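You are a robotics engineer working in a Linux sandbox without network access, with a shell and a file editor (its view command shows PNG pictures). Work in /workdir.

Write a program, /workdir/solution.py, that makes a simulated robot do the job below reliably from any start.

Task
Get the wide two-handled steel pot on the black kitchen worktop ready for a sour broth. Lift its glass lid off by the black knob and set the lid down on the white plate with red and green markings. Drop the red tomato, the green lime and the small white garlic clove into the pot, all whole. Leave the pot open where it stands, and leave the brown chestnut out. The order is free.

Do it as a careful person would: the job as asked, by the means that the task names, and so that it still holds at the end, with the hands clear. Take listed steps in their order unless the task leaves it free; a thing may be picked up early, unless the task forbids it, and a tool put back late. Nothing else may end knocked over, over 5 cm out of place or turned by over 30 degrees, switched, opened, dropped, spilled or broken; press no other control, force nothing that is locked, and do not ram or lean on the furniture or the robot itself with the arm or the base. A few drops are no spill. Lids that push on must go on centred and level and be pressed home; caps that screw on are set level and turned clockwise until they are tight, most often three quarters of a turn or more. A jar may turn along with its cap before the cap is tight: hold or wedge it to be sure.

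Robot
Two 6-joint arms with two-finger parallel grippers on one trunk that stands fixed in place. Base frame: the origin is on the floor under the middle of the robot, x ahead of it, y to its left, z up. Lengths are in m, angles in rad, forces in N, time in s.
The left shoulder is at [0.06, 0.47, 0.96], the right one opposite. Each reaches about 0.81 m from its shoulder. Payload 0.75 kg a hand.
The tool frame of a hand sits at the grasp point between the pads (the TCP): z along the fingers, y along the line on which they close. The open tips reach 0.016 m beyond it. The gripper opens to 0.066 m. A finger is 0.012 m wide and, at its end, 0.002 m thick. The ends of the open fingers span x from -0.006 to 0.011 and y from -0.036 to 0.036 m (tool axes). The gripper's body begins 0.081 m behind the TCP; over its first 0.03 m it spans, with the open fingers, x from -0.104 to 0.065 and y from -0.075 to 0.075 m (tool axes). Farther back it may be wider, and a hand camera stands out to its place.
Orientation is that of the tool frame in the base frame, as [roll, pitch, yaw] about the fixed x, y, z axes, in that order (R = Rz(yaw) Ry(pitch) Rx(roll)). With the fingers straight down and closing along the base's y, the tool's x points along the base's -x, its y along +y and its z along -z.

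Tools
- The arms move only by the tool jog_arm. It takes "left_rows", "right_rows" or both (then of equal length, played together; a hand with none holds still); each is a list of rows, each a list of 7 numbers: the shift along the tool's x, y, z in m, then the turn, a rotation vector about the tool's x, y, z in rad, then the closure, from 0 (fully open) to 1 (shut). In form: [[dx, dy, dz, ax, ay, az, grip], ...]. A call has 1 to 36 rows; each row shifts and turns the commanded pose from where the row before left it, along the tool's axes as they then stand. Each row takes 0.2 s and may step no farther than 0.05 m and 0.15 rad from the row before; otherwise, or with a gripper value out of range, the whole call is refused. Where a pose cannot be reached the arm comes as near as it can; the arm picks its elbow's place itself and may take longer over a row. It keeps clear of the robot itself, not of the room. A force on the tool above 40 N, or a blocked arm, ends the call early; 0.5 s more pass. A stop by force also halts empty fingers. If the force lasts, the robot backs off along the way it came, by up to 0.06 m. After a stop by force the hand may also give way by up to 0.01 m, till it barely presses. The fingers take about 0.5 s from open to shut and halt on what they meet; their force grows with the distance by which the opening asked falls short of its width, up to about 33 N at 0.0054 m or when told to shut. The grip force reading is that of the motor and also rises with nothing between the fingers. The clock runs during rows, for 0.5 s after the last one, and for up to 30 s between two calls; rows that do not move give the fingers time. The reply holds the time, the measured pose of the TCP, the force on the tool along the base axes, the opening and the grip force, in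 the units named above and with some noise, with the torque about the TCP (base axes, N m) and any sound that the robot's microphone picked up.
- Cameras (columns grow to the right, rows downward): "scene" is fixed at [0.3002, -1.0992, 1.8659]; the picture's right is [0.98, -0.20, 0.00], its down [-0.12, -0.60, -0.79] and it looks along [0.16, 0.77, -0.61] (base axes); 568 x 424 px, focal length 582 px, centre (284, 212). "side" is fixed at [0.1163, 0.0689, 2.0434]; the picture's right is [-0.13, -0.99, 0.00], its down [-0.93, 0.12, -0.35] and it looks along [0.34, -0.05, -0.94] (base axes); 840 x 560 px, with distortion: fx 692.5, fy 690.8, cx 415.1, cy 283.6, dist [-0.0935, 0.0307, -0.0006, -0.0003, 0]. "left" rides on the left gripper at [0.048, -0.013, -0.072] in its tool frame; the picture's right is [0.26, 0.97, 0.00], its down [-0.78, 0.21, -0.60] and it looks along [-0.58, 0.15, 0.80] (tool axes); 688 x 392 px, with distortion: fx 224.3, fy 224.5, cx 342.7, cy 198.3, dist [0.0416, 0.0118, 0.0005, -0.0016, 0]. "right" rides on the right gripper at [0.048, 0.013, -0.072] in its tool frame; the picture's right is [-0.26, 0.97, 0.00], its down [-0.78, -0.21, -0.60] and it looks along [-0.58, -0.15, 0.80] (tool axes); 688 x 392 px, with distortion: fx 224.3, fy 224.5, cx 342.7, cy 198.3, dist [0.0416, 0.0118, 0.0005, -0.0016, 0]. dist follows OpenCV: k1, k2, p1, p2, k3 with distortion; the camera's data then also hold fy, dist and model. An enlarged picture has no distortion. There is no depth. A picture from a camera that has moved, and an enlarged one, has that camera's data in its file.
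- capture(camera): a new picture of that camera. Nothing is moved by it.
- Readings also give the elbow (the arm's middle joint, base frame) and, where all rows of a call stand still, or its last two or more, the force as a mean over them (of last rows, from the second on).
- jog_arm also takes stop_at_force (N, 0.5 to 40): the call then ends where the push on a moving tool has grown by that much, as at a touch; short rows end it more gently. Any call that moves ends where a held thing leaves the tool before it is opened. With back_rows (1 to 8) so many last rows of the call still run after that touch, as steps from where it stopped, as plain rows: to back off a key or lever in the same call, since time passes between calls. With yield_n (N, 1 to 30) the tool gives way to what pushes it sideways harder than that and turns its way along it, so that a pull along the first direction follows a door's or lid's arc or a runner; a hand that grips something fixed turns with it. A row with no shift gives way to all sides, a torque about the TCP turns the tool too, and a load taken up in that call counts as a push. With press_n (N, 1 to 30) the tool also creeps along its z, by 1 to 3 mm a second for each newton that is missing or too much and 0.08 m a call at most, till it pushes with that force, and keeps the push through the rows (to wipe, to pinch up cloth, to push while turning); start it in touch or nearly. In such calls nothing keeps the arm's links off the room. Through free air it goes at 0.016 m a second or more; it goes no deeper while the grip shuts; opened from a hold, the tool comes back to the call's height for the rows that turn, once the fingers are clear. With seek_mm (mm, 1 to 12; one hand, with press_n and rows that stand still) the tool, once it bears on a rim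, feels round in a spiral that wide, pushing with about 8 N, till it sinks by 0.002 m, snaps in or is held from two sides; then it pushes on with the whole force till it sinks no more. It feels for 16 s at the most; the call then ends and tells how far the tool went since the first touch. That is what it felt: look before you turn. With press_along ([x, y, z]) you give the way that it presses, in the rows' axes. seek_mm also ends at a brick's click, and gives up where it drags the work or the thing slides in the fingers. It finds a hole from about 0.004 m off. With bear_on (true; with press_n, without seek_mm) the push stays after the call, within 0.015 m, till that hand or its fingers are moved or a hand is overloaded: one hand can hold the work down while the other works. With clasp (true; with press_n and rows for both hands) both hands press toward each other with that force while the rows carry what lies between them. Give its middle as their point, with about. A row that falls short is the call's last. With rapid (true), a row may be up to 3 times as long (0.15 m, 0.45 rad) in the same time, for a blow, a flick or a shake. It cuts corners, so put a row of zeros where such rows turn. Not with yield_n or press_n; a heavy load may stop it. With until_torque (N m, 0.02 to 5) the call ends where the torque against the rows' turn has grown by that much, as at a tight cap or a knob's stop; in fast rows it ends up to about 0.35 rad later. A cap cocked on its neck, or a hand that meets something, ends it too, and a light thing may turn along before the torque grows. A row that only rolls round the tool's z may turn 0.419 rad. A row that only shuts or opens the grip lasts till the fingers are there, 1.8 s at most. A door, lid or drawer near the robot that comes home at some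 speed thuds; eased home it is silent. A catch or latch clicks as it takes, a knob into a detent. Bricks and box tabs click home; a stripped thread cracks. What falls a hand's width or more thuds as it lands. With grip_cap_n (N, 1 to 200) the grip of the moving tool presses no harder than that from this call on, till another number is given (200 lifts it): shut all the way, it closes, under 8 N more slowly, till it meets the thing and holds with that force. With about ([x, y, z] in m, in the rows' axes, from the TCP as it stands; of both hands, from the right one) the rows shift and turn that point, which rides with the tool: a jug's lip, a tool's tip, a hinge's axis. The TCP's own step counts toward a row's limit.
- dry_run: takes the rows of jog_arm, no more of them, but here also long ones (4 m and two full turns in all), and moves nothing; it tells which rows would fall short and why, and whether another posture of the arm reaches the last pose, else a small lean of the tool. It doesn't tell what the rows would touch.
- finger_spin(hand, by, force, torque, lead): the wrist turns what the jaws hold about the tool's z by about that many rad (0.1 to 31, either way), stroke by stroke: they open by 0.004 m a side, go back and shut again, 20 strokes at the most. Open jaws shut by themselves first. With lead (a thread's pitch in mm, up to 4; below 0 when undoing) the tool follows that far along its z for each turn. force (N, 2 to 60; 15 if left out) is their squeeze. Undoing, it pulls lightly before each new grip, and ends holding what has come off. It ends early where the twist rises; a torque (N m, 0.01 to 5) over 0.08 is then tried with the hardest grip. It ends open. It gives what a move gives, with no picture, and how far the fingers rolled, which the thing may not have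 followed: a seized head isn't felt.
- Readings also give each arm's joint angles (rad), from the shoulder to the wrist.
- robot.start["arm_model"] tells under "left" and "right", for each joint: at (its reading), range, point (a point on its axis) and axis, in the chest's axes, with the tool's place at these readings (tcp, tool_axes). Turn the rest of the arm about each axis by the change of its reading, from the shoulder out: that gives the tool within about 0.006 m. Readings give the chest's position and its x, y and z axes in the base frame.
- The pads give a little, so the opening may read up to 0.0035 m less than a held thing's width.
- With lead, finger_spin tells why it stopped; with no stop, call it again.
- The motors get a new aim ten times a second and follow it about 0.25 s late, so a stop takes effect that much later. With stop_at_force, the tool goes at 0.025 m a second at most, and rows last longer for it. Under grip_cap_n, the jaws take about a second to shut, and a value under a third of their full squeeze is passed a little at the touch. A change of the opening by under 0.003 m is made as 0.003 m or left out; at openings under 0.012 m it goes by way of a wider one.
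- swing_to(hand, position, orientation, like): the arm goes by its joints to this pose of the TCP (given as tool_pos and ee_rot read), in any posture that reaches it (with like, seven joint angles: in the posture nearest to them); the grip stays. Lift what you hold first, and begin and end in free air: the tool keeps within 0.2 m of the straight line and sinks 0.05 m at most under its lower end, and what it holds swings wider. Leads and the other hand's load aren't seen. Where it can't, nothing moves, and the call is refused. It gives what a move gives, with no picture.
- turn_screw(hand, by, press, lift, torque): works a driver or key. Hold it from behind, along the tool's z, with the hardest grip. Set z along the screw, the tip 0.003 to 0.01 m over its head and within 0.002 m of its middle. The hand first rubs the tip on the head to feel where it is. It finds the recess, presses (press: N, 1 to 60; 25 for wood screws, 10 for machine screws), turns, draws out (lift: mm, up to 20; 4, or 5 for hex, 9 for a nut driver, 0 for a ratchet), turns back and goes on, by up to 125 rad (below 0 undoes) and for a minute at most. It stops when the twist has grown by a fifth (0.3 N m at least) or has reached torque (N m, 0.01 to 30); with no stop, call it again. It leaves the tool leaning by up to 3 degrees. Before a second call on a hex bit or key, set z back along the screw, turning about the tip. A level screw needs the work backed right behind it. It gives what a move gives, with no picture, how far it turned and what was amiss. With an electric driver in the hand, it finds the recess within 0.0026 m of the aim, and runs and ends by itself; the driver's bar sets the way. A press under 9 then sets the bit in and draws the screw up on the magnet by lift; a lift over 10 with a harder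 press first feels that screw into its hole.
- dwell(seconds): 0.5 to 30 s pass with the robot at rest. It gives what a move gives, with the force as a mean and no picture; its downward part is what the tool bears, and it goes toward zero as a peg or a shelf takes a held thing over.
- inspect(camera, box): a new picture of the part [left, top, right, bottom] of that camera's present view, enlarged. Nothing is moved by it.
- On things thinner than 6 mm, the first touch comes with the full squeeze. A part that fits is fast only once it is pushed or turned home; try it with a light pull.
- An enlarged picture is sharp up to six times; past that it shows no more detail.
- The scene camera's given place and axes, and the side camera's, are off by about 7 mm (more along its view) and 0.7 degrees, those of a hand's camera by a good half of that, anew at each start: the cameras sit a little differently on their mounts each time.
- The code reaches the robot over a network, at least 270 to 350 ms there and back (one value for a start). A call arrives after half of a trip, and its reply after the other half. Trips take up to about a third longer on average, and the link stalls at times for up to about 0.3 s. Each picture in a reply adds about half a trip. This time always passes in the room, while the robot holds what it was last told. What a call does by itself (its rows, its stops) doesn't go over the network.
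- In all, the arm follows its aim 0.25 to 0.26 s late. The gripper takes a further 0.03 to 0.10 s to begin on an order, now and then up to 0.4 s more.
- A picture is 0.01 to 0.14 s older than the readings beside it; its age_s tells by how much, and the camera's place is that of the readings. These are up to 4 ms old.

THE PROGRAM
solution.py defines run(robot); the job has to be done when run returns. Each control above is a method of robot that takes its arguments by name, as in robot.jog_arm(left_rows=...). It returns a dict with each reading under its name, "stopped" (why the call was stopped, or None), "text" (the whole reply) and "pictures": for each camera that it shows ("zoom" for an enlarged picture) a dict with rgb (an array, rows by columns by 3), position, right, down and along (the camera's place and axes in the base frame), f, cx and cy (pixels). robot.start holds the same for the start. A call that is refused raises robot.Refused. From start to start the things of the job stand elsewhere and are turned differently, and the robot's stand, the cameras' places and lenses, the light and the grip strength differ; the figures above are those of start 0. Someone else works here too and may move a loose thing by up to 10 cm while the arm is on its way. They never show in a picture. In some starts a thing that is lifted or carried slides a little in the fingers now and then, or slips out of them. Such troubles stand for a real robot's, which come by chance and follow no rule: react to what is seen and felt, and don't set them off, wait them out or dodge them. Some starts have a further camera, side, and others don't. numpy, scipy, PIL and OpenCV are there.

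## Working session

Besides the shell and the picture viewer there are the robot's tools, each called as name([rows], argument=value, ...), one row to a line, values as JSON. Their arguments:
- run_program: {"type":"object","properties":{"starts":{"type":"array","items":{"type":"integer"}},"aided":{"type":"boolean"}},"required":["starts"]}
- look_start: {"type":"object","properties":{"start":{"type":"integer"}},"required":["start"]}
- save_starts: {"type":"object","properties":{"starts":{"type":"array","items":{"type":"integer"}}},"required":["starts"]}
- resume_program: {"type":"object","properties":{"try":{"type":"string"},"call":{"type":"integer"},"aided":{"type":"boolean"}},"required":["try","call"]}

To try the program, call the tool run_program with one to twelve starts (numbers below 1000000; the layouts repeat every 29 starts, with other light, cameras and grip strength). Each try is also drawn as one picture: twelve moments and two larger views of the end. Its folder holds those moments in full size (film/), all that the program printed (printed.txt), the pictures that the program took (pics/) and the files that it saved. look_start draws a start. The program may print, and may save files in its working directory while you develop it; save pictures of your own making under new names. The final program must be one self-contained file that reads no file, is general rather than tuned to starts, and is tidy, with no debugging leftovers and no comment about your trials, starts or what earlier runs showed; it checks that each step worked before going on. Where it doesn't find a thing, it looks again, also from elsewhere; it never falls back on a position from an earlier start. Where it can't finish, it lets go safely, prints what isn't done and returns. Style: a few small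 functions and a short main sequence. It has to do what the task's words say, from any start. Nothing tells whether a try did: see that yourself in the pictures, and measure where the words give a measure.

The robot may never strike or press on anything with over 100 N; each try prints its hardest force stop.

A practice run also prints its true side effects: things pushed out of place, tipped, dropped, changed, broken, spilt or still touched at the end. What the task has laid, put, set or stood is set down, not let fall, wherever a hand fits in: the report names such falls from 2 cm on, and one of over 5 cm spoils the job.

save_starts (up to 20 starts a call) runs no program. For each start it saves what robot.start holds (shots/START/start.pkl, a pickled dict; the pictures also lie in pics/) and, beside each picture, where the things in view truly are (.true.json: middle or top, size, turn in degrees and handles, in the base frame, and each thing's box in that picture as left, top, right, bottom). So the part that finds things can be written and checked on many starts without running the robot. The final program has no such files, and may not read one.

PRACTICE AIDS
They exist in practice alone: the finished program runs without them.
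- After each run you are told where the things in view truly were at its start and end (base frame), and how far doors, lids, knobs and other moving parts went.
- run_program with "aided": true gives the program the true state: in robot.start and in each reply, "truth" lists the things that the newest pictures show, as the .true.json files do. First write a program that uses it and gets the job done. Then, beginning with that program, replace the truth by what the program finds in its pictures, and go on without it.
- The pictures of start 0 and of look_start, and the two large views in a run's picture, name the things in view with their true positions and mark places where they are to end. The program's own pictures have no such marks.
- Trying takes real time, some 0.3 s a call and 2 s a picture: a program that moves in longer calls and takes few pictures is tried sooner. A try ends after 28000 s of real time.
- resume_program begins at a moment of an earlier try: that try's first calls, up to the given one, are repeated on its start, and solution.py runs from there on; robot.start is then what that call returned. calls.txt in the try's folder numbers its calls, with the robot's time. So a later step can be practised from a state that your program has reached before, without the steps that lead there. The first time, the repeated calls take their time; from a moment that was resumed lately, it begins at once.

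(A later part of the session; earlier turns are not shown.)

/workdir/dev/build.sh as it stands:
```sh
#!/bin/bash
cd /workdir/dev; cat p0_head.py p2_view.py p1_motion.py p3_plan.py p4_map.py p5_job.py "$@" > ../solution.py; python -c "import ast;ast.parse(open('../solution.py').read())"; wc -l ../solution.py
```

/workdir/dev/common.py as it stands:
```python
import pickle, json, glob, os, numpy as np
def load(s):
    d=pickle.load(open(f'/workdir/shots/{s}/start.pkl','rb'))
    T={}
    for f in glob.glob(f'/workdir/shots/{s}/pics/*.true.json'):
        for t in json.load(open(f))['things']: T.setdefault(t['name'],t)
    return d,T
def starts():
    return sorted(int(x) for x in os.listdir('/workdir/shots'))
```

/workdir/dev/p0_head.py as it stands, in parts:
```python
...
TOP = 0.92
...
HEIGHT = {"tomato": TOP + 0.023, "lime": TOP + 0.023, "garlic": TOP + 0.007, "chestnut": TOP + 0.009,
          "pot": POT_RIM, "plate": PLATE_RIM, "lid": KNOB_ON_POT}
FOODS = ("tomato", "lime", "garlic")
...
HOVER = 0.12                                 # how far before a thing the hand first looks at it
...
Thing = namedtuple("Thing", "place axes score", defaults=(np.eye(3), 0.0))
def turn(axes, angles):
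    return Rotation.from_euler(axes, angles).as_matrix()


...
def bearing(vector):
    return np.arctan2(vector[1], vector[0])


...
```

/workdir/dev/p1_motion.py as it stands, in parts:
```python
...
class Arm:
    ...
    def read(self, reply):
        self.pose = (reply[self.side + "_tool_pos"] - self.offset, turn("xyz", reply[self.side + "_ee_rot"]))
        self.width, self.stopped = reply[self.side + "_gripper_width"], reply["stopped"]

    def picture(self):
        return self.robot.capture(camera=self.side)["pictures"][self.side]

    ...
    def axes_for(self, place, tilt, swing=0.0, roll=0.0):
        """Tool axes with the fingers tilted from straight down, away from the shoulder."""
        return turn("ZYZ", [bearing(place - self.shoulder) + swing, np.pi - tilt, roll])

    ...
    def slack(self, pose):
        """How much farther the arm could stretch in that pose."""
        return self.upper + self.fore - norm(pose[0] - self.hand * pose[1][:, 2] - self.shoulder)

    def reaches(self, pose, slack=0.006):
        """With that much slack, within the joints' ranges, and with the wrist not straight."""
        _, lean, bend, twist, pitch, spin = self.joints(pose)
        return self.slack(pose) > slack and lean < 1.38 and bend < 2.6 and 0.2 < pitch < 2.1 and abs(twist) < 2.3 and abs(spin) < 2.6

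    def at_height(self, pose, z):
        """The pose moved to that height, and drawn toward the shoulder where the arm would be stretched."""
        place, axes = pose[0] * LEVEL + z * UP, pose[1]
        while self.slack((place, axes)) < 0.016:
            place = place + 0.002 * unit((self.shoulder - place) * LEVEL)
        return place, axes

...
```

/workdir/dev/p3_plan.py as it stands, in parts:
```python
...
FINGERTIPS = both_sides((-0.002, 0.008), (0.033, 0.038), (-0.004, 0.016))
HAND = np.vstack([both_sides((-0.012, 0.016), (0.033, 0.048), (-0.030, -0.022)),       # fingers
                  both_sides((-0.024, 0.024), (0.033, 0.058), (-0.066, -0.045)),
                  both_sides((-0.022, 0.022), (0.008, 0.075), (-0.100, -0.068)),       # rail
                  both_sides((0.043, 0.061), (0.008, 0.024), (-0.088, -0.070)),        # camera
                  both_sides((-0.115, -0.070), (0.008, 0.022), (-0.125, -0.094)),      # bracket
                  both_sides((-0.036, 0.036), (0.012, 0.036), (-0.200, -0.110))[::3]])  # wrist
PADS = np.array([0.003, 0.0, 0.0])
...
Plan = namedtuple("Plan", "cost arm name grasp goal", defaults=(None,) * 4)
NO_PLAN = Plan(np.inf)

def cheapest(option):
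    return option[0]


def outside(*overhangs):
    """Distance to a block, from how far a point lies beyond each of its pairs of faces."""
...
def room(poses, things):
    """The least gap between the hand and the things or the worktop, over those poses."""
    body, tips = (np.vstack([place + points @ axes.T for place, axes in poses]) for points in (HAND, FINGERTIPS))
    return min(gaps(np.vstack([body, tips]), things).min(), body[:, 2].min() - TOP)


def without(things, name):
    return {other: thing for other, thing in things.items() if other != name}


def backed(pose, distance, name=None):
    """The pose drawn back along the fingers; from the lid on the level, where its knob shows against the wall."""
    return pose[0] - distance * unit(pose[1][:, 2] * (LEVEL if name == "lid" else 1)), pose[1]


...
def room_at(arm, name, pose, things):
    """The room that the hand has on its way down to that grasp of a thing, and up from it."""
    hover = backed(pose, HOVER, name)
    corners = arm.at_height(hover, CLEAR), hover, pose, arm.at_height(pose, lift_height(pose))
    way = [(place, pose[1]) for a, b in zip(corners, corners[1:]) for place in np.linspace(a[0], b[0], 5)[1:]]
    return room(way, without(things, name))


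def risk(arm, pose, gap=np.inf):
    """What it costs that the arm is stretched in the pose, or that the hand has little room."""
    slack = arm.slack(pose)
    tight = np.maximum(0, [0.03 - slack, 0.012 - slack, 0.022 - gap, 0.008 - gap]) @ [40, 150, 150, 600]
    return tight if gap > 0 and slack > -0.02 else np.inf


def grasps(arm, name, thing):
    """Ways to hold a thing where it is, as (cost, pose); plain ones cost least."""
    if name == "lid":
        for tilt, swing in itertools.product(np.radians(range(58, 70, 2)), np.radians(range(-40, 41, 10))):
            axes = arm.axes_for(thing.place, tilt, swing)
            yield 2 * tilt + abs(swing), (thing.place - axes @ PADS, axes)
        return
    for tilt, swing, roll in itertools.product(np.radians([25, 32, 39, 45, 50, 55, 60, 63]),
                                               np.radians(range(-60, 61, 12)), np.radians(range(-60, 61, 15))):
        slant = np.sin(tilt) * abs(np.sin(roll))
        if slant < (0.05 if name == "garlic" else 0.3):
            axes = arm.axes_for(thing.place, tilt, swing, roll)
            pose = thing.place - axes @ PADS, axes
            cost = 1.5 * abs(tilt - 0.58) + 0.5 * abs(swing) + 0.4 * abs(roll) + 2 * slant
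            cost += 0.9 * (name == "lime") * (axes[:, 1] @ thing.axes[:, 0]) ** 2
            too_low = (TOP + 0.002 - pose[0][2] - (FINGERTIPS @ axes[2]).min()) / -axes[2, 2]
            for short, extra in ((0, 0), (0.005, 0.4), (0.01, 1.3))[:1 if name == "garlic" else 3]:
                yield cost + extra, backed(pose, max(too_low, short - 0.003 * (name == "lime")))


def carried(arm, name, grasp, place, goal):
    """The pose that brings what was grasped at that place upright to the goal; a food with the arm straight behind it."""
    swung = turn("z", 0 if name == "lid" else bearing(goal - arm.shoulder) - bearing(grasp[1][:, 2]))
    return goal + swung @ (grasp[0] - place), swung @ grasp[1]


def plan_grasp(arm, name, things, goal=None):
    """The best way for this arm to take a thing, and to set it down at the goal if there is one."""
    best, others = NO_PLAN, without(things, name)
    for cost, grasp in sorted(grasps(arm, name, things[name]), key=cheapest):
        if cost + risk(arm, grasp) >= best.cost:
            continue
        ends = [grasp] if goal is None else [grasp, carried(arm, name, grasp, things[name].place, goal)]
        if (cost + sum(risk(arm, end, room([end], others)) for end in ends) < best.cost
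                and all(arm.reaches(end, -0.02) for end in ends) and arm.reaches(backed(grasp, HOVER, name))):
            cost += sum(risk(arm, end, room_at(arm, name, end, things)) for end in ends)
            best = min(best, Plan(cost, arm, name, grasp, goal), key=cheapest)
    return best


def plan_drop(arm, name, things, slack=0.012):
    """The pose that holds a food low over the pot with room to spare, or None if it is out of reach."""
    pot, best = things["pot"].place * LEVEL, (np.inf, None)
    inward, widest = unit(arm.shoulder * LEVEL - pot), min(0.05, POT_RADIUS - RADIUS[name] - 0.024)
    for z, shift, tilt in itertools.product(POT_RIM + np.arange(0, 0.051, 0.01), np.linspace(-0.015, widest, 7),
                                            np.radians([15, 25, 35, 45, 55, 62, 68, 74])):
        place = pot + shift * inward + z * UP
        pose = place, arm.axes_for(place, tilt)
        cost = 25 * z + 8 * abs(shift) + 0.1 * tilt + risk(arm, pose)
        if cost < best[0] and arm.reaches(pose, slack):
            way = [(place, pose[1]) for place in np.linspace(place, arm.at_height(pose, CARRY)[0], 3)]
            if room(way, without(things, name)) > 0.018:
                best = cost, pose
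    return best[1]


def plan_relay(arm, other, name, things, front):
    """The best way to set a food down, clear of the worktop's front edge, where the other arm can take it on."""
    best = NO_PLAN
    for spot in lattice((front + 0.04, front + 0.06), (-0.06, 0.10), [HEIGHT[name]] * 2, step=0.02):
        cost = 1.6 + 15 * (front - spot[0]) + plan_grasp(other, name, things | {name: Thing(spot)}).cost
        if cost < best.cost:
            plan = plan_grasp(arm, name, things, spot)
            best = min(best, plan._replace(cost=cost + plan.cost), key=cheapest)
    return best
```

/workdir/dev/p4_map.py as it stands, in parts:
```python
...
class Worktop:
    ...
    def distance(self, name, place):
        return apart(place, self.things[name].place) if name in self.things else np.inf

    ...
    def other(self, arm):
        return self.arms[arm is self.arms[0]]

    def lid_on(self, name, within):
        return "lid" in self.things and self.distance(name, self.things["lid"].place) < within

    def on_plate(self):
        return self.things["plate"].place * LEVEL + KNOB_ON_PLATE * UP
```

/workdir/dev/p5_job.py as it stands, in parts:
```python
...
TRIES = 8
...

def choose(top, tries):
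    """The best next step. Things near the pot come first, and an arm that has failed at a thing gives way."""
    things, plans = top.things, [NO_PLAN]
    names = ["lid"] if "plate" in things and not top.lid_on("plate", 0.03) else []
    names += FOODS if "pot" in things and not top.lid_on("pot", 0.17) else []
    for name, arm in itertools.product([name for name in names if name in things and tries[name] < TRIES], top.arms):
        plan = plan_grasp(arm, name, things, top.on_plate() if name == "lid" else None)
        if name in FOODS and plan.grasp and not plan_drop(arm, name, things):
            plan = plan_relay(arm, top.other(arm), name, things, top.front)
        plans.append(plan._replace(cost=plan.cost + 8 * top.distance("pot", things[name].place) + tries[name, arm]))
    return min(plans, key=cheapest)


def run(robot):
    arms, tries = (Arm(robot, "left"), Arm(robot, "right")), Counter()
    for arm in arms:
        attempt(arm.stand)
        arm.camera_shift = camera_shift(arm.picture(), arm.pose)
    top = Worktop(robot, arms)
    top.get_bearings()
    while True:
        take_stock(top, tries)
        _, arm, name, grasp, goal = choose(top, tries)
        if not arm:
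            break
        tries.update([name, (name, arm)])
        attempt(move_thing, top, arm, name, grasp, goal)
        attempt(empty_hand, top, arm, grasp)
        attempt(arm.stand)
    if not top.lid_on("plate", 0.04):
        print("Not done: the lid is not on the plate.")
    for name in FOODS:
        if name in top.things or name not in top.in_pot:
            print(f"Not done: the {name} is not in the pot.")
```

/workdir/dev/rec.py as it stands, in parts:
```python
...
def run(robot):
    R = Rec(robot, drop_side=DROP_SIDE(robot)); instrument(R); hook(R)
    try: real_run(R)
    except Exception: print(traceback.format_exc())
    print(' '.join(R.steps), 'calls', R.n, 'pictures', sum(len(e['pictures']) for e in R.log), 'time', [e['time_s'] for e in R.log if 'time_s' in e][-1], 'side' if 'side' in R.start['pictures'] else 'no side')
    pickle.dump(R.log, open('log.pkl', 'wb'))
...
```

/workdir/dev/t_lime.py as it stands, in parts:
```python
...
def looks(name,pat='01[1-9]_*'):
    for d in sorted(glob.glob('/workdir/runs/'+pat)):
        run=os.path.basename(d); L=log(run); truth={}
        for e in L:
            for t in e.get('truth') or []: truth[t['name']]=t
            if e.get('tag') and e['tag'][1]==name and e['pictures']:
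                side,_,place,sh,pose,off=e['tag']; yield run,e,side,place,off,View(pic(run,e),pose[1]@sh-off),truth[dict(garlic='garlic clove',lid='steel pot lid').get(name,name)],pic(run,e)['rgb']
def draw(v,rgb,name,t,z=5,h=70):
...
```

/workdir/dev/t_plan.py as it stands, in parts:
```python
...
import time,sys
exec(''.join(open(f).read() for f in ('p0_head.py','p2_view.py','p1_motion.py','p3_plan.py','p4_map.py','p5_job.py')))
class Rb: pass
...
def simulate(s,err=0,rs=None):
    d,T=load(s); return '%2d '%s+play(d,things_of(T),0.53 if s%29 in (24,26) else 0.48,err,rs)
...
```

```bash
cd /workdir/dev; python - <<'E'
from common import *
print([s for s in starts() if 'side' not in load(s)[0]['pictures']], load(0)[1]['steel pot lid'])
def sub(f,a,b):
    s=open(f).read(); assert s.count(a)>=1,(f,a,s.count(a)); open(f,'w').write(s.replace(a,b))
sub('p1_motion.py',"self.slack((place, axes)) < 0.016","self.slack((place, axes)) < 0.024")
E
export OMP_NUM_THREADS=1 OPENBLAS_NUM_THREADS=1; (python t_plan.py "[0,6,7,13,18,20,21,25,28,3,12,14]" > /tmp/a.txt & python t_plan.py "[15,22,24,26]" > /tmp/b.txt; wait); sort -n /tmp/a.txt /tmp/b.txt
```

```text
[] {'name': 'steel pot lid', 'centre': [0.585, -0.148, 1.028], 'size': [0.194, 0.194, 0.058], 'yaw': -90.0, 'tilt': 0, 'foot_top_z': [0.999, 1.057], 'box': [450, 168, 569, 277]}
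 0 | lR t58 g34 b1.25 | tL s0 t50 g24 b0.64 z30 b0.44| lL o22 s3 t32 g32 b0.98 z30 b0.44| gL t32 g30 b1.85 z30 b0.55 1.8s
 3 | lR t58 g34 b1.34 | tL s0 t39 g32 b0.67 RELAY [0.54 0.04] g24 b0.94| tR s0 t45 g23 b0.64 z0 b0.80| lL o23 s3 t32 g32 b1.02 RELAY [0.54 0.02] g32 b0.63| lR o81 s3 t45 g24 b0.72 z0 b0.80| gL t32 g30 b1.52 RELAY [0.54 0.02] g30 b0.72| gR t39 g23 b0.65 z0 b0.74 70.3s
 6 | lR t58 g34 b1.25 | tL s0 t39 g32 b0.79 z30 b0.44| lL o4 s3 t32 g32 b1.39 z30 b0.44| gL t32 g30 b1.80 z30 b0.54 1.6s
 7 | lR t58 g34 b0.88 | tL s0 t32 g35 b1.20 z50 b0.65| gL t32 g30 b1.26 z40 b0.63| lL o29 s3 t39 g30 b0.68 z50 b0.65 2.0s
12 | lR t58 g34 b1.28 | tL s0 t32 g35 b0.91 RELAY [0.52 0.06] g35 b0.97| tR s0 t45 g27 b0.62 z0 b0.71| gL t32 g30 b1.18 z30 b0.42| lL o28 s3 t32 g32 b0.72 RELAY [0.54 0.04] g32 b0.75| lR o88 s3 t50 g22 b0.60 z0 b0.71 69.1s
13 | lR t58 g34 b0.72 | tL s0 t32 g22 b0.75 z30 b0.55| lL o17 s3 t32 g32 b1.12 z30 b0.55| gL t32 g30 b1.36 z30 b0.61 1.5s
14 | lR t58 g34 b1.05 | tR s0 t39 g22 b0.75 z0 b0.66| lL o16 s3 t39 g30 b0.83 RELAY [0.54 0.  ] g30 b0.72| lR o61 s3 t39 g23 b0.69 z0 b0.66| gL t32 g30 b1.51 RELAY [0.54 0.02] g30 b0.72| gR t39 g26 b0.69 z0 b0.69 53.3s
15 | lR t58 g34 b0.66 | tR s0 t50 g24 b0.52 z10 b0.64| lL o17 s3 t32 g32 b0.70 RELAY [0.52 0.02] g32 b0.76| lR o39 s3 t50 g22 b0.69 z10 b0.64| gL t32 g30 b1.77 RELAY [0.52 0.06] g30 b1.03| gR t45 g23 b0.69 z10 b0.69 44.2s
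18 | lR t66 g22 b0.40 | tL s0 t32 g35 b1.45 z10 b0.68| lL o3 s3 t32 g32 b1.11 z10 b0.68| gL t32 g30 b1.36 z10 b0.72 2.0s
20 | lR t58 g34 b1.21 | tL s0 t32 g19 b0.66 z30 b0.57| lL o27 s3 t39 g30 b0.63 z30 b0.57| gL t32 g30 b1.63 z30 b0.54 1.9s
21 | lR t58 g34 b1.23 | tL s0 t32 g24 b0.57 z30 b0.53| lL o20 s3 t32 g32 b0.78 z30 b0.53| gL t32 g30 b1.39 z30 b0.50 1.7s
22 | lR t58 g34 b1.41 | lR o85 s3 t45 g27 b0.59 z0 b0.91| gL t32 g30 b1.24 RELAY [0.54 0.02] g30 b0.71| gR t39 g26 b0.69 z0 b0.85| tL s10 t60 g13 b0.30 RELAY [ 0.54 -0.06] g13 b0.92| tR s0 t50 g23 b0.84 z0 b0.91 31.8s
24 | lR t58 g34 b0.80 | tL s0 t45 g18 b0.47 RELAY [0.57 0.02] g29 b0.82| tR s5 t50 g21 b0.58 z10 b0.71| lL o17 s3 t39 g30 b0.87 RELAY [0.57 0.02] g30 b0.63| lR o79 s2 t50 g20 b0.56 z10 b0.71| gL t39 g26 b1.26 RELAY [0.57 0.02] g26 b0.74| gR t45 g21 b0.51 z10 b0.74 71.3s
25 | lR t66 g22 b0.45 | tL s0 t25 g22 b0.71 z10 b0.76| lL o5 s3 t32 g21 b1.06 z10 b0.76| gL t32 g30 b1.26 z0 b0.60 2.3s
26 | lR t60 g32 b0.67 | tL s5 t50 g20 b0.51 RELAY [0.57 0.02] g21 b0.96| tR s0 t50 g24 b0.67 z10 b0.68| lL o3 s3 t39 g30 b0.79 RELAY [0.57 0.02] g30 b0.64| lR o70 s3 t50 g22 b0.66 z10 b0.68| gL t39 g26 b1.30 RELAY [0.57 0.02] g26 b0.74| gR t45 g23 b0.64 z10 b0.64 72.7s
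28 | lR t62 g29 b0.56 | tL s0 t25 g28 b0.82 z30 b0.67| lL o12 s3 t32 g32 b1.26 z30 b0.67| gL t32 g30 b1.43 z30 b0.64 1.9s
```

```bash
cd /workdir/dev; python - <<'E'
def sub(f,a,b):
    s=open(f).read(); assert s.count(a)>=1,(f,a,s.count(a)); open(f,'w').write(s.replace(a,b))
sub('p1_motion.py','''        return turn("ZYZ", [bearing(place - self.shoulder) + swing, np.pi - tilt, roll])''','''        return turn("ZYZ", np.transpose([bearing(place - self.shoulder) + swing, np.pi - tilt, roll]))''')
s=open('p3_plan.py').read()
a=s.index("def grasps("); b=s.index("def carried(")
s=s[:a]+'''def grasps(arm, name, thing):
    """Ways to hold a thing where it is, as (cost, pose), from the plainest on; a big one may be taken short of its middle."""
    tilts = range(58, 70, 2) if name == "lid" else (25, 32, 39, 45, 50, 55, 60, 63)
    rolls, shorts = (range(-45, 46, 15), (0, 0.005, 0.01)) if name in ("tomato", "lime") else ([0], [0])
    ways = itertools.product(np.radians(tilts), np.radians(range(-60, 61, 10)), np.radians(rolls), shorts)
    tilt, swing, roll, short = np.transpose([way for way in ways if abs(np.sin(way[0]) * np.sin(way[2])) < 0.3])
    axes = arm.axes_for(thing.place, tilt, swing, roll)
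    cost = 1.5 * abs(tilt - 0.58) + 0.5 * abs(swing) + 0.4 * abs(roll) + 2 * abs(axes[:, 2, 1]) + 13000 * short ** 2
    if name == "lime":
        cost, short = cost + 0.9 * (axes[:, :, 1] @ thing.axes[:, 0]) ** 2, short - 0.003
    too_low = (TOP + 0.002 - thing.place[2] - (axes[:, 2] @ (FINGERTIPS - PADS).T).min(1)) / np.cos(tilt)
    places = thing.place - axes @ PADS - np.maximum(too_low, short)[:, None] * axes[:, :, 2]
    return [(cost[i], (places[i], axes[i])) for i in cost.argsort()]


'''+s[b:]
a=s.index("def plan_grasp("); b=s.index("def plan_drop(")
s=s[:a]+'''def plan_grasp(arm, name, things, goal=None, limit=np.inf):
    """The best way under that cost for this arm to take a thing, and to set it down at the goal if there is one."""
    best, others = NO_PLAN, without(things, name)
    for cost, grasp in grasps(arm, name, things[name]):
        if cost + risk(arm, grasp) >= limit:
            continue
        ends = [grasp] if goal is None else [grasp, carried(arm, name, grasp, things[name].place, goal)]
        if (cost + sum(risk(arm, end, room([end], others)) for end in ends) < limit
                and all(arm.reaches(end, -0.02) for end in ends) and arm.reaches(backed(grasp, HOVER, name))):
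            cost += sum(risk(arm, end, room_at(arm, name, end, things)) for end in ends)
            if cost < limit:
                best, limit = Plan(cost, arm, name, grasp, goal), cost
    return best


'''+s[b:]
a=s.index("def plan_relay(")
s=s[:a]+'''def plan_relay(arm, other, name, things, front):
    """The best way to set a food down, clear of the worktop's front edge, where the other arm can take it on."""
    best = NO_PLAN
    for x, y in itertools.product((0.06, 0.04), (0.02, 0, 0.04, -0.02, 0.06, -0.04, 0.08, -0.06, 0.1)):
        spot, cost = np.array([front + x, y, HEIGHT[name]]), 1.6 - 15 * x
        cost += plan_grasp(other, name, things | {name: Thing(spot)}, None, best.cost - cost).cost
        if cost < best.cost and (plan := plan_grasp(arm, name, things, spot, best.cost - cost)).arm:
            best = plan._replace(cost=cost + plan.cost)
    return best
'''
s=s.replace('''

def cheapest(option):
    return option[0]
''','')
open('p3_plan.py','w').write(s)
sub('p5_job.py',"min(plans, key=cheapest)","min(plans, key=lambda plan: plan.cost)")
E
export OMP_NUM_THREADS=1 OPENBLAS_NUM_THREADS=1; (python t_plan.py "[0,6,7,13,18,20,21,25,28,3,12,14]" > /tmp/a.txt & python t_plan.py "[15,22,24,26]" > /tmp/b.txt; wait); sort -n /tmp/a.txt /tmp/b.txt
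```

```text
 0 | lR t58 g34 b1.25 | tL s0 t50 g23 b0.69 z30 b0.44| lL o22 s3 t32 g32 b0.98 z30 b0.44| gL t32 g30 b1.85 z30 b0.55 1.7s
 3 | lR t58 g34 b1.34 | tL s0 t39 g32 b0.67 RELAY [0.54 0.04] g24 b0.94| tR s0 t45 g23 b0.64 z0 b0.80| lL o19 s3 t32 g32 b0.99 RELAY [0.54 0.02] g32 b0.63| lR o83 s3 t45 g22 b0.73 z0 b0.80| gL t32 g30 b1.52 RELAY [0.54 0.02] g30 b0.72| gR t39 g21 b0.66 z0 b0.74 77.9s
 6 | lR t58 g34 b1.25 | tL s0 t39 g32 b0.79 z30 b0.44| lL o4 s3 t32 g32 b1.39 z30 b0.44| gL t32 g30 b1.80 z30 b0.54 1.4s
 7 | lR t58 g34 b0.88 | tL s0 t32 g35 b1.20 z50 b0.65| gL t32 g30 b1.26 z40 b0.63| lL o33 s3 t39 g30 b0.72 z50 b0.65 1.8s
12 | lR t58 g34 b1.28 | tL s0 t32 g35 b0.91 RELAY [0.54 0.04] g35 b0.76| tR s0 t50 g24 b0.67 z0 b0.71| gL t32 g30 b1.18 z30 b0.42| lL o26 s3 t32 g32 b0.70 RELAY [0.54 0.04] g32 b0.75| lR o86 s3 t50 g22 b0.65 z0 b0.71 55.2s
13 | lR t58 g34 b0.72 | tL s0 t32 g22 b0.75 z30 b0.55| lL o13 s3 t32 g32 b1.09 z30 b0.55| gL t32 g30 b1.36 z30 b0.61 1.3s
14 | lR t58 g34 b1.05 | tR s0 t39 g26 b0.69 z0 b0.66| lL o16 s3 t39 g30 b0.83 RELAY [0.54 0.  ] g30 b0.72| lR o53 s3 t39 g29 b0.63 z0 b0.66| gL t32 g30 b1.51 RELAY [0.54 0.02] g30 b0.72| gR t39 g26 b0.69 z0 b0.69 32.2s
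15 | lR t58 g34 b0.66 | tR s0 t50 g24 b0.52 z10 b0.64| lL o19 s3 t32 g32 b0.70 RELAY [0.52 0.04] g32 b0.87| lR o42 s3 t50 g22 b0.65 z10 b0.64| gL t32 g30 b1.77 RELAY [0.52 0.06] g30 b1.03| gR t45 g23 b0.70 z10 b0.69 24.5s
18 | lR t66 g22 b0.40 | tL s0 t32 g35 b1.45 z10 b0.68| lL o3 s3 t32 g32 b1.11 z10 b0.68| gL t32 g30 b1.36 z10 b0.72 1.8s
20 | lR t58 g34 b1.21 | tL s0 t32 g19 b0.67 z30 b0.57| lL o33 s3 t39 g30 b0.71 z30 b0.57| gL t32 g30 b1.63 z30 b0.54 1.7s
21 | lR t58 g34 b1.23 | tL s0 t39 g22 b0.78 z30 b0.53| lL o18 s3 t32 g32 b0.75 z30 b0.53| gL t32 g30 b1.39 z30 b0.50 1.5s
22 | lR t58 g34 b1.41 | lL o3 s3 t39 g30 b0.84 RELAY [0.54 0.  ] g30 b0.72| lR o86 s3 t39 g22 b0.72 z0 b0.91| gL t32 g30 b1.24 RELAY [0.54 0.02] g30 b0.71| gR t39 g26 b0.69 z0 b0.85| tR s10 t63 g7 b0.30 z0 b0.91 41.4s
24 | lR t58 g34 b0.80 | tL s0 t45 g20 b0.49 RELAY [0.57 0.04] g29 b0.92| tR s0 t50 g24 b0.42 z10 b0.71| lL o15 s3 t39 g30 b0.84 RELAY [0.57 0.02] g30 b0.63| lR o71 s3 t50 g22 b0.40 z10 b0.71| gL t39 g26 b1.26 RELAY [0.57 0.  ] g26 b0.61| gR t45 g20 b0.57 z10 b0.74 65.7s
25 | lR t66 g22 b0.45 | tL s6 t32 g22 b1.03 z10 b0.76| lL o5 s3 t32 g24 b1.05 z10 b0.76| gL t32 g30 b1.26 z0 b0.60 2.0s
26 | lR t60 g32 b0.67 | tL s5 t50 g20 b0.51 RELAY [0.57 0.02] g21 b0.96| tR s0 t50 g24 b0.69 z10 b0.68| lL o3 s3 t39 g30 b0.79 RELAY [0.57 0.02] g30 b0.64| lR o72 s3 t50 g22 b0.67 z10 b0.68| gL t39 g26 b1.30 RELAY [0.57 0.02] g26 b0.74| gR t45 g23 b0.65 z10 b0.64 64.3s
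28 | lR t66 g22 b0.63 | tL s0 t25 g28 b0.82 z30 b0.67| lL o20 s3 t32 g32 b1.32 z30 b0.67| gL t32 g30 b1.43 z30 b0.64 1.8s
```

```bash
cd /workdir/dev; export OMP_NUM_THREADS=1 OPENBLAS_NUM_THREADS=1; python - <<'E' | head -40
from t_plan import *
print(len(HAND),len(FINGERTIPS))
import cProfile,pstats
cProfile.run('print(simulate(24))','/tmp/prof'); pstats.Stats('/tmp/prof').sort_stats('cumtime').print_stats(16)
E
```

```text
408 24
24 | lR t58 g34 b0.80 | tL s0 t45 g20 b0.49 RELAY [0.57 0.04] g29 b0.92| tR s0 t50 g24 b0.42 z10 b0.71| lL o15 s3 t39 g30 b0.84 RELAY [0.57 0.02] g30 b0.63| lR o71 s3 t50 g22 b0.40 z10 b0.71| gL t39 g26 b1.26 RELAY [0.57 0.  ] g26 b0.61| gR t45 g20 b0.57 z10 b0.74 69.7s
Sat Dec 26 08:04:48 2026    /tmp/prof

         11806591 function calls (11806541 primitive calls) in 69.673 seconds

   Ordered by: cumulative time
   List reduced from 258 to 16 due to restriction <16>

   ncalls  tottime  percall  cumtime  percall filename:lineno(function)
        1    0.000    0.000   69.674   69.674 {built-in method builtins.exec}
        1    0.001    0.001   69.674   69.674 <string>:1(<module>)
        1    0.000    0.000   69.673   69.673 /workdir/dev/t_plan.py:30(simulate)
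        1    0.001    0.001   69.662   69.662 /workdir/dev/t_plan.py:12(play)
        8    0.002    0.000   69.283    8.660 <string>:677(choose)
      307    0.874    0.003   68.449    0.223 <string>:424(plan_grasp)
       12    0.025    0.002   67.126    5.594 <string>:455(plan_relay)
    46676    0.320    0.000   54.591    0.001 {built-in method builtins.sum}
   105409    0.382    0.000   52.126    0.000 <string>:431(<genexpr>)
    59521    1.187    0.000   50.248    0.001 <string>:369(room)
    59521   19.048    0.000   40.795    0.001 <string>:350(gaps)
   297595    6.037    0.000   16.752    0.000 <string>:344(outside)
   264623    3.954    0.000   10.128    0.000 <string>:396(risk)
   276216    2.793    0.000    6.397    0.000 <string>:239(slack)
   178563    3.544    0.000    6.071    0.000 <string>:371(<genexpr>)
```

```bash
cd /workdir/dev; python - <<'E'
def sub(f,a,b):
    s=open(f).read(); assert s.count(a)>=1,(f,a,s.count(a)); open(f,'w').write(s.replace(a,b))
sub('p3_plan.py',"np.radians(range(-60, 61, 10))","np.radians(range(-60, 61, 6))")
sub('p3_plan.py','''def plan_relay(arm, other, name, things, front):
    """The best way to set a food down, clear of the worktop's front edge, where the other arm can take it on."""
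    best = NO_PLAN
''','''def plan_relay(arm, other, name, things, front, limit):
    """The best way to set a food down, clear of the worktop's front edge, where the other arm can take it on."""
    best = NO_PLAN
''')
sub('p3_plan.py','''        cost += plan_grasp(other, name, things | {name: Thing(spot)}, None, best.cost - cost).cost
        if cost < best.cost and (plan := plan_grasp(arm, name, things, spot, best.cost - cost)).arm:
            best = plan._replace(cost=cost + plan.cost)
''','''        cost += plan_grasp(other, name, things | {name: Thing(spot)}, None, limit - cost).cost
        if cost < limit and (plan := plan_grasp(arm, name, things, spot, limit - cost)).arm:
            best, limit = plan._replace(cost=cost + plan.cost), cost + plan.cost
''')
sub('p3_plan.py',"def plan_grasp(arm, name, things, goal=None, limit=np.inf):","def plan_grasp(arm, name, things, goal, limit):")
s=open('p5_job.py').read()
a=s.index("def choose("); b=s.index("def run(")
s=s[:a]+'''def choose(top, tries):
    """The best next step. Things near the pot come first, and an arm that has failed at a thing gives way."""
    things, best = top.things, NO_PLAN
    names = ["lid"] if "plate" in things and not top.lid_on("plate", 0.03) else []
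    names += FOODS if "pot" in things and not top.lid_on("pot", 0.17) else []
    for name, arm in itertools.product([name for name in names if name in things and tries[name] < TRIES], top.arms):
        extra = 8 * top.distance("pot", things[name].place) + tries[name, arm]
        plan = plan_grasp(arm, name, things, top.on_plate() if name == "lid" else None, best.cost - extra)
        if plan.arm and name in FOODS and not plan_drop(arm, name, things):
            plan = plan_relay(arm, top.other(arm), name, things, top.front, best.cost - extra)
        if plan.arm:
            best = plan._replace(cost=plan.cost + extra)
    return best


'''+s[b:]
open('p5_job.py','w').write(s)
E
export OMP_NUM_THREADS=1 OPENBLAS_NUM_THREADS=1; (python t_plan.py "[0,6,7,13,18,20,21,25,28,3,12,14]" > /tmp/a.txt & python t_plan.py "[15,22,24,26]" > /tmp/b.txt; wait); sort -n /tmp/a.txt /tmp/b.txt
```

```text
 0 | lR t58 g34 b1.25 | tL s0 t50 g24 b0.64 z30 b0.44| lL o22 s3 t32 g32 b0.98 z30 b0.44| gL t32 g30 b1.85 z30 b0.55 1.1s
 3 | lR t58 g34 b1.34 | tL s0 t39 g32 b0.67 RELAY [0.54 0.04] g24 b0.94| tR s0 t45 g23 b0.64 z0 b0.80| lL o17 s3 t32 g32 b0.97 RELAY [0.54 0.02] g32 b0.63| lR o87 s3 t45 g24 b0.72 z0 b0.80| gL t32 g30 b1.52 RELAY [0.54 0.02] g30 b0.72| gR t39 g23 b0.65 z0 b0.74 11.3s
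 6 | lR t58 g34 b1.25 | tL s0 t39 g32 b0.79 z30 b0.44| lL o4 s3 t32 g32 b1.39 z30 b0.44| gL t32 g30 b1.80 z30 b0.54 1.0s
 7 | lR t58 g34 b0.88 | tL s0 t32 g35 b1.20 z50 b0.65| gL t32 g30 b1.26 z40 b0.63| lL o29 s3 t39 g30 b0.68 z50 b0.65 1.6s
12 | lR t58 g34 b1.28 | tL s0 t32 g35 b0.91 RELAY [0.54 0.06] g35 b0.87| tR s0 t50 g24 b0.63 z0 b0.71| gL t32 g30 b1.18 z30 b0.42| lL o22 s3 t32 g32 b0.64 RELAY [0.54 0.04] g32 b0.75| lR o88 s3 t50 g22 b0.67 z0 b0.71 17.2s
13 | lR t58 g34 b0.72 | tL s0 t32 g22 b0.75 z30 b0.55| lL o17 s3 t32 g32 b1.12 z30 b0.55| gL t32 g30 b1.36 z30 b0.61 1.1s
14 | lR t58 g34 b1.05 | tR s0 t39 g22 b0.75 z0 b0.66| lL o16 s3 t39 g30 b0.83 RELAY [0.54 0.  ] g30 b0.72| lR o55 s3 t39 g27 b0.65 z0 b0.66| gL t32 g30 b1.51 RELAY [0.54 0.02] g30 b0.72| gR t39 g26 b0.69 z0 b0.69 14.0s
15 | lR t58 g34 b0.66 | tR s0 t50 g24 b0.52 z10 b0.64| lL o17 s3 t32 g32 b0.70 RELAY [0.52 0.02] g32 b0.76| lR o39 s3 t50 g22 b0.69 z10 b0.64| gL t32 g30 b1.77 RELAY [0.52 0.06] g30 b1.03| gR t45 g23 b0.69 z10 b0.69 22.1s
18 | lR t66 g22 b0.43 | tL s0 t32 g35 b1.45 z10 b0.68| lL o3 s3 t32 g32 b1.11 z10 b0.68| gL t32 g30 b1.36 z10 b0.72 1.4s
20 | lR t58 g34 b1.21 | tL s0 t32 g20 b0.63 z30 b0.57| lL o27 s3 t39 g30 b0.63 z30 b0.57| gL t32 g30 b1.63 z30 b0.54 0.9s
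21 | lR t58 g34 b1.23 | tL s0 t32 g24 b0.57 z30 b0.53| lL o14 s3 t32 g32 b0.70 z30 b0.53| gL t32 g30 b1.39 z30 b0.50 1.1s
22 | lR t58 g34 b1.41 | lL o3 s3 t39 g30 b0.84 RELAY [0.54 0.  ] g30 b0.72| lR o86 s3 t39 g22 b0.72 z0 b0.91| gL t32 g30 b1.24 RELAY [0.54 0.02] g30 b0.71| gR t39 g26 b0.69 z0 b0.85| tR s10 t63 g8 b0.16 z0 b0.91 61.9s
24 | lR t58 g34 b0.80 | tL s0 t45 g20 b0.51 RELAY [0.57 0.04] g29 b0.92| tR s0 t50 g23 b0.45 z10 b0.71| lL o17 s3 t39 g30 b0.87 RELAY [0.57 0.04] g30 b0.76| lR o84 s3 t50 g22 b0.43 z10 b0.71| gL t39 g26 b1.26 RELAY [0.57 0.02] g26 b0.74| gR t45 g21 b0.51 z10 b0.74 24.1s
25 | lR t66 g22 b0.48 | tL s0 t25 g22 b0.71 z10 b0.76| lL o1 s3 t32 g22 b1.05 z10 b0.76| gL t32 g30 b1.26 z0 b0.60 2.0s
26 | lR t60 g32 b0.67 | tL s5 t50 g23 b0.36 RELAY [0.57 0.02] g27 b0.96| tR s0 t50 g24 b0.70 z10 b0.68| lL o3 s3 t39 g30 b0.79 RELAY [0.57 0.02] g30 b0.64| lR o76 s3 t50 g22 b0.69 z10 b0.68| gL t39 g26 b1.30 RELAY [0.57 0.02] g26 b0.74| gR t45 g23 b0.67 z10 b0.64 22.6s
28 | lR t64 g26 b0.60 | tL s0 t32 g22 b0.99 z30 b0.67| lL o18 s3 t32 g32 b1.30 z30 b0.67| gL t32 g30 b1.43 z30 b0.64 1.4s
```

```bash
cd /workdir/dev; python - <<'E'
def sub(f,a,b):
    s=open(f).read(); assert s.count(a)>=1,(f,a,s.count(a)); open(f,'w').write(s.replace(a,b))
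sub('p3_plan.py',"np.maximum(0, [0.03 - slack, 0.012 - slack, 0.022 - gap, 0.008 - gap]) @ [40, 150, 150, 600]","np.maximum(0, [0.03 - slack, 0.014 - slack, 0.022 - gap, 0.008 - gap]) @ [40, 300, 150, 600]")
sub('p3_plan.py','''    """The least gap between the hand and the things or the worktop, over those poses."""''','''    """The least gap between the hand and the things over those poses; it may come a little nearer to the worktop."""''')
sub('p3_plan.py',"body[:, 2].min() - TOP)","body[:, 2].min() - TOP + 0.005)")
E
export OMP_NUM_THREADS=1 OPENBLAS_NUM_THREADS=1; (python t_plan.py "[0,18,25,28,3,12,14,8,17]" > /tmp/a.txt & python t_plan.py "[15,22,24,26]" > /tmp/b.txt; wait); sort -n /tmp/a.txt /tmp/b.txt; ./build.sh rec.py
```

```text
 0 | lR t58 g34 b1.25 | tL s0 t50 g29 b0.64 z30 b0.44| lL o22 s3 t32 g37 b0.98 z30 b0.44| gL t32 g35 b1.85 z30 b0.55 1.1s
 3 | lR t58 g34 b1.34 | tR s0 t55 g21 b0.60 z0 b0.80| lL o17 s3 t32 g37 b0.97 RELAY [0.54 0.02] g37 b0.63| lR o87 s3 t45 g24 b0.72 z0 b0.80| gL t32 g35 b1.52 RELAY [0.54 0.02] g35 b0.72| gR t39 g23 b0.65 z0 b0.74 7.1s
 8 | lR t58 g34 b0.70 | tL s0 t25 g26 b0.72 RELAY [0.54 0.06] g42 b0.65| tR s0 t50 g24 b0.64 z10 b0.68| gL t32 g24 b1.03 RELAY [0.54 0.04] g35 b0.83| gR t45 g25 b0.71 z10 b0.62| lL o22 s3 t32 g37 b1.08 RELAY [0.54 0.02] g37 b0.62| lR o43 s3 t45 g25 b0.62 z10 b0.68 23.8s
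12 | lR t58 g34 b1.28 | tL s0 t32 g40 b0.91 RELAY [0.54 0.06] g40 b0.87| tR s0 t50 g25 b0.63 z0 b0.71| gL t32 g31 b1.18 z30 b0.42| lL o22 s3 t32 g37 b0.64 RELAY [0.54 0.04] g37 b0.75| lR o88 s3 t50 g26 b0.67 z0 b0.71 14.6s
14 | lR t58 g34 b1.05 | tR s0 t39 g22 b0.75 z0 b0.66| lL o16 s3 t39 g35 b0.83 RELAY [0.54 0.  ] g35 b0.72| lR o55 s3 t39 g27 b0.65 z0 b0.66| gL t32 g35 b1.51 RELAY [0.54 0.02] g35 b0.72| gR t39 g29 b0.69 z0 b0.69 8.8s
15 | lR t58 g34 b0.66 | tR s0 t55 g21 b0.67 z10 b0.64| lL o17 s3 t32 g37 b0.70 RELAY [0.52 0.02] g37 b0.76| lR o39 s3 t50 g24 b0.69 z10 b0.64| gL t32 g35 b1.77 RELAY [0.54 0.06] g35 b0.93| gR t50 g22 b0.66 z10 b0.69 16.1s
17 | lR t58 g34 b0.65 | tL s0 t25 g21 b0.69 RELAY [0.54 0.06] g37 b0.65| tR s0 t50 g29 b0.64 z10 b0.63| gL t32 g35 b1.29 RELAY [0.54 0.02] g35 b0.71| gR t39 g26 b0.66 z10 b0.68| lL o19 s3 t32 g37 b1.05 RELAY [0.54 0.02] g37 b0.62| lR o85 s3 t45 g26 b0.73 z10 b0.63 23.1s
18 | lR t66 g22 b0.43 | tL s0 t32 g40 b1.45 z10 b0.68| lL o3 s3 t32 g37 b1.11 z10 b0.68| gL t32 g35 b1.36 z10 b0.72 1.6s
22 | lR t58 g34 b1.41 | lR o85 s3 t50 g27 b0.74 z0 b0.91| gL t32 g35 b1.24 RELAY [0.54 0.02] g35 b0.71| gR t39 g31 b0.69 z0 b0.85| tL s10 t60 g18 b0.30 RELAY [ 0.54 -0.06] g18 b0.92| tR s0 t50 g23 b0.84 z0 b0.91 37.5s
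24 | lR t58 g34 b0.80 | tL s0 t45 g20 b0.51 RELAY [0.57 0.02] g34 b0.82| tR s0 t55 g21 b0.67 z10 b0.71| lL o17 s3 t39 g35 b0.87 RELAY [0.57 0.02] g35 b0.63| lR o79 s2 t55 g22 b0.69 z10 b0.71| gL t32 g35 b1.11 RELAY [0.57 0.04] g35 b0.62| gR t50 g22 b0.60 z10 b0.74 34.5s
25 | lR t66 g22 b0.48 | tL s0 t25 g22 b0.71 z10 b0.76| lL o1 s3 t32 g22 b1.05 z10 b0.76| gL t32 g35 b1.26 z0 b0.60 2.0s
26 | lR t60 g32 b0.67 | tL s5 t55 g22 b0.55 RELAY [0.57 0.02] g24 b1.05| tR s0 t50 g25 b0.70 z10 b0.68| lL o3 s3 t39 g35 b0.79 RELAY [0.57 0.02] g35 b0.64| lR o76 s3 t50 g25 b0.69 z10 b0.68| gL t39 g31 b1.30 RELAY [0.57 0.02] g31 b0.74| gR t45 g24 b0.67 z10 b0.64 18.3s
28 | lR t64 g26 b0.60 | tL s0 t32 g22 b0.99 z30 b0.67| lL o18 s3 t32 g37 b1.30 z30 b0.67| gL t32 g35 b1.43 z30 b0.64 1.4s
798 ../solution.py
```

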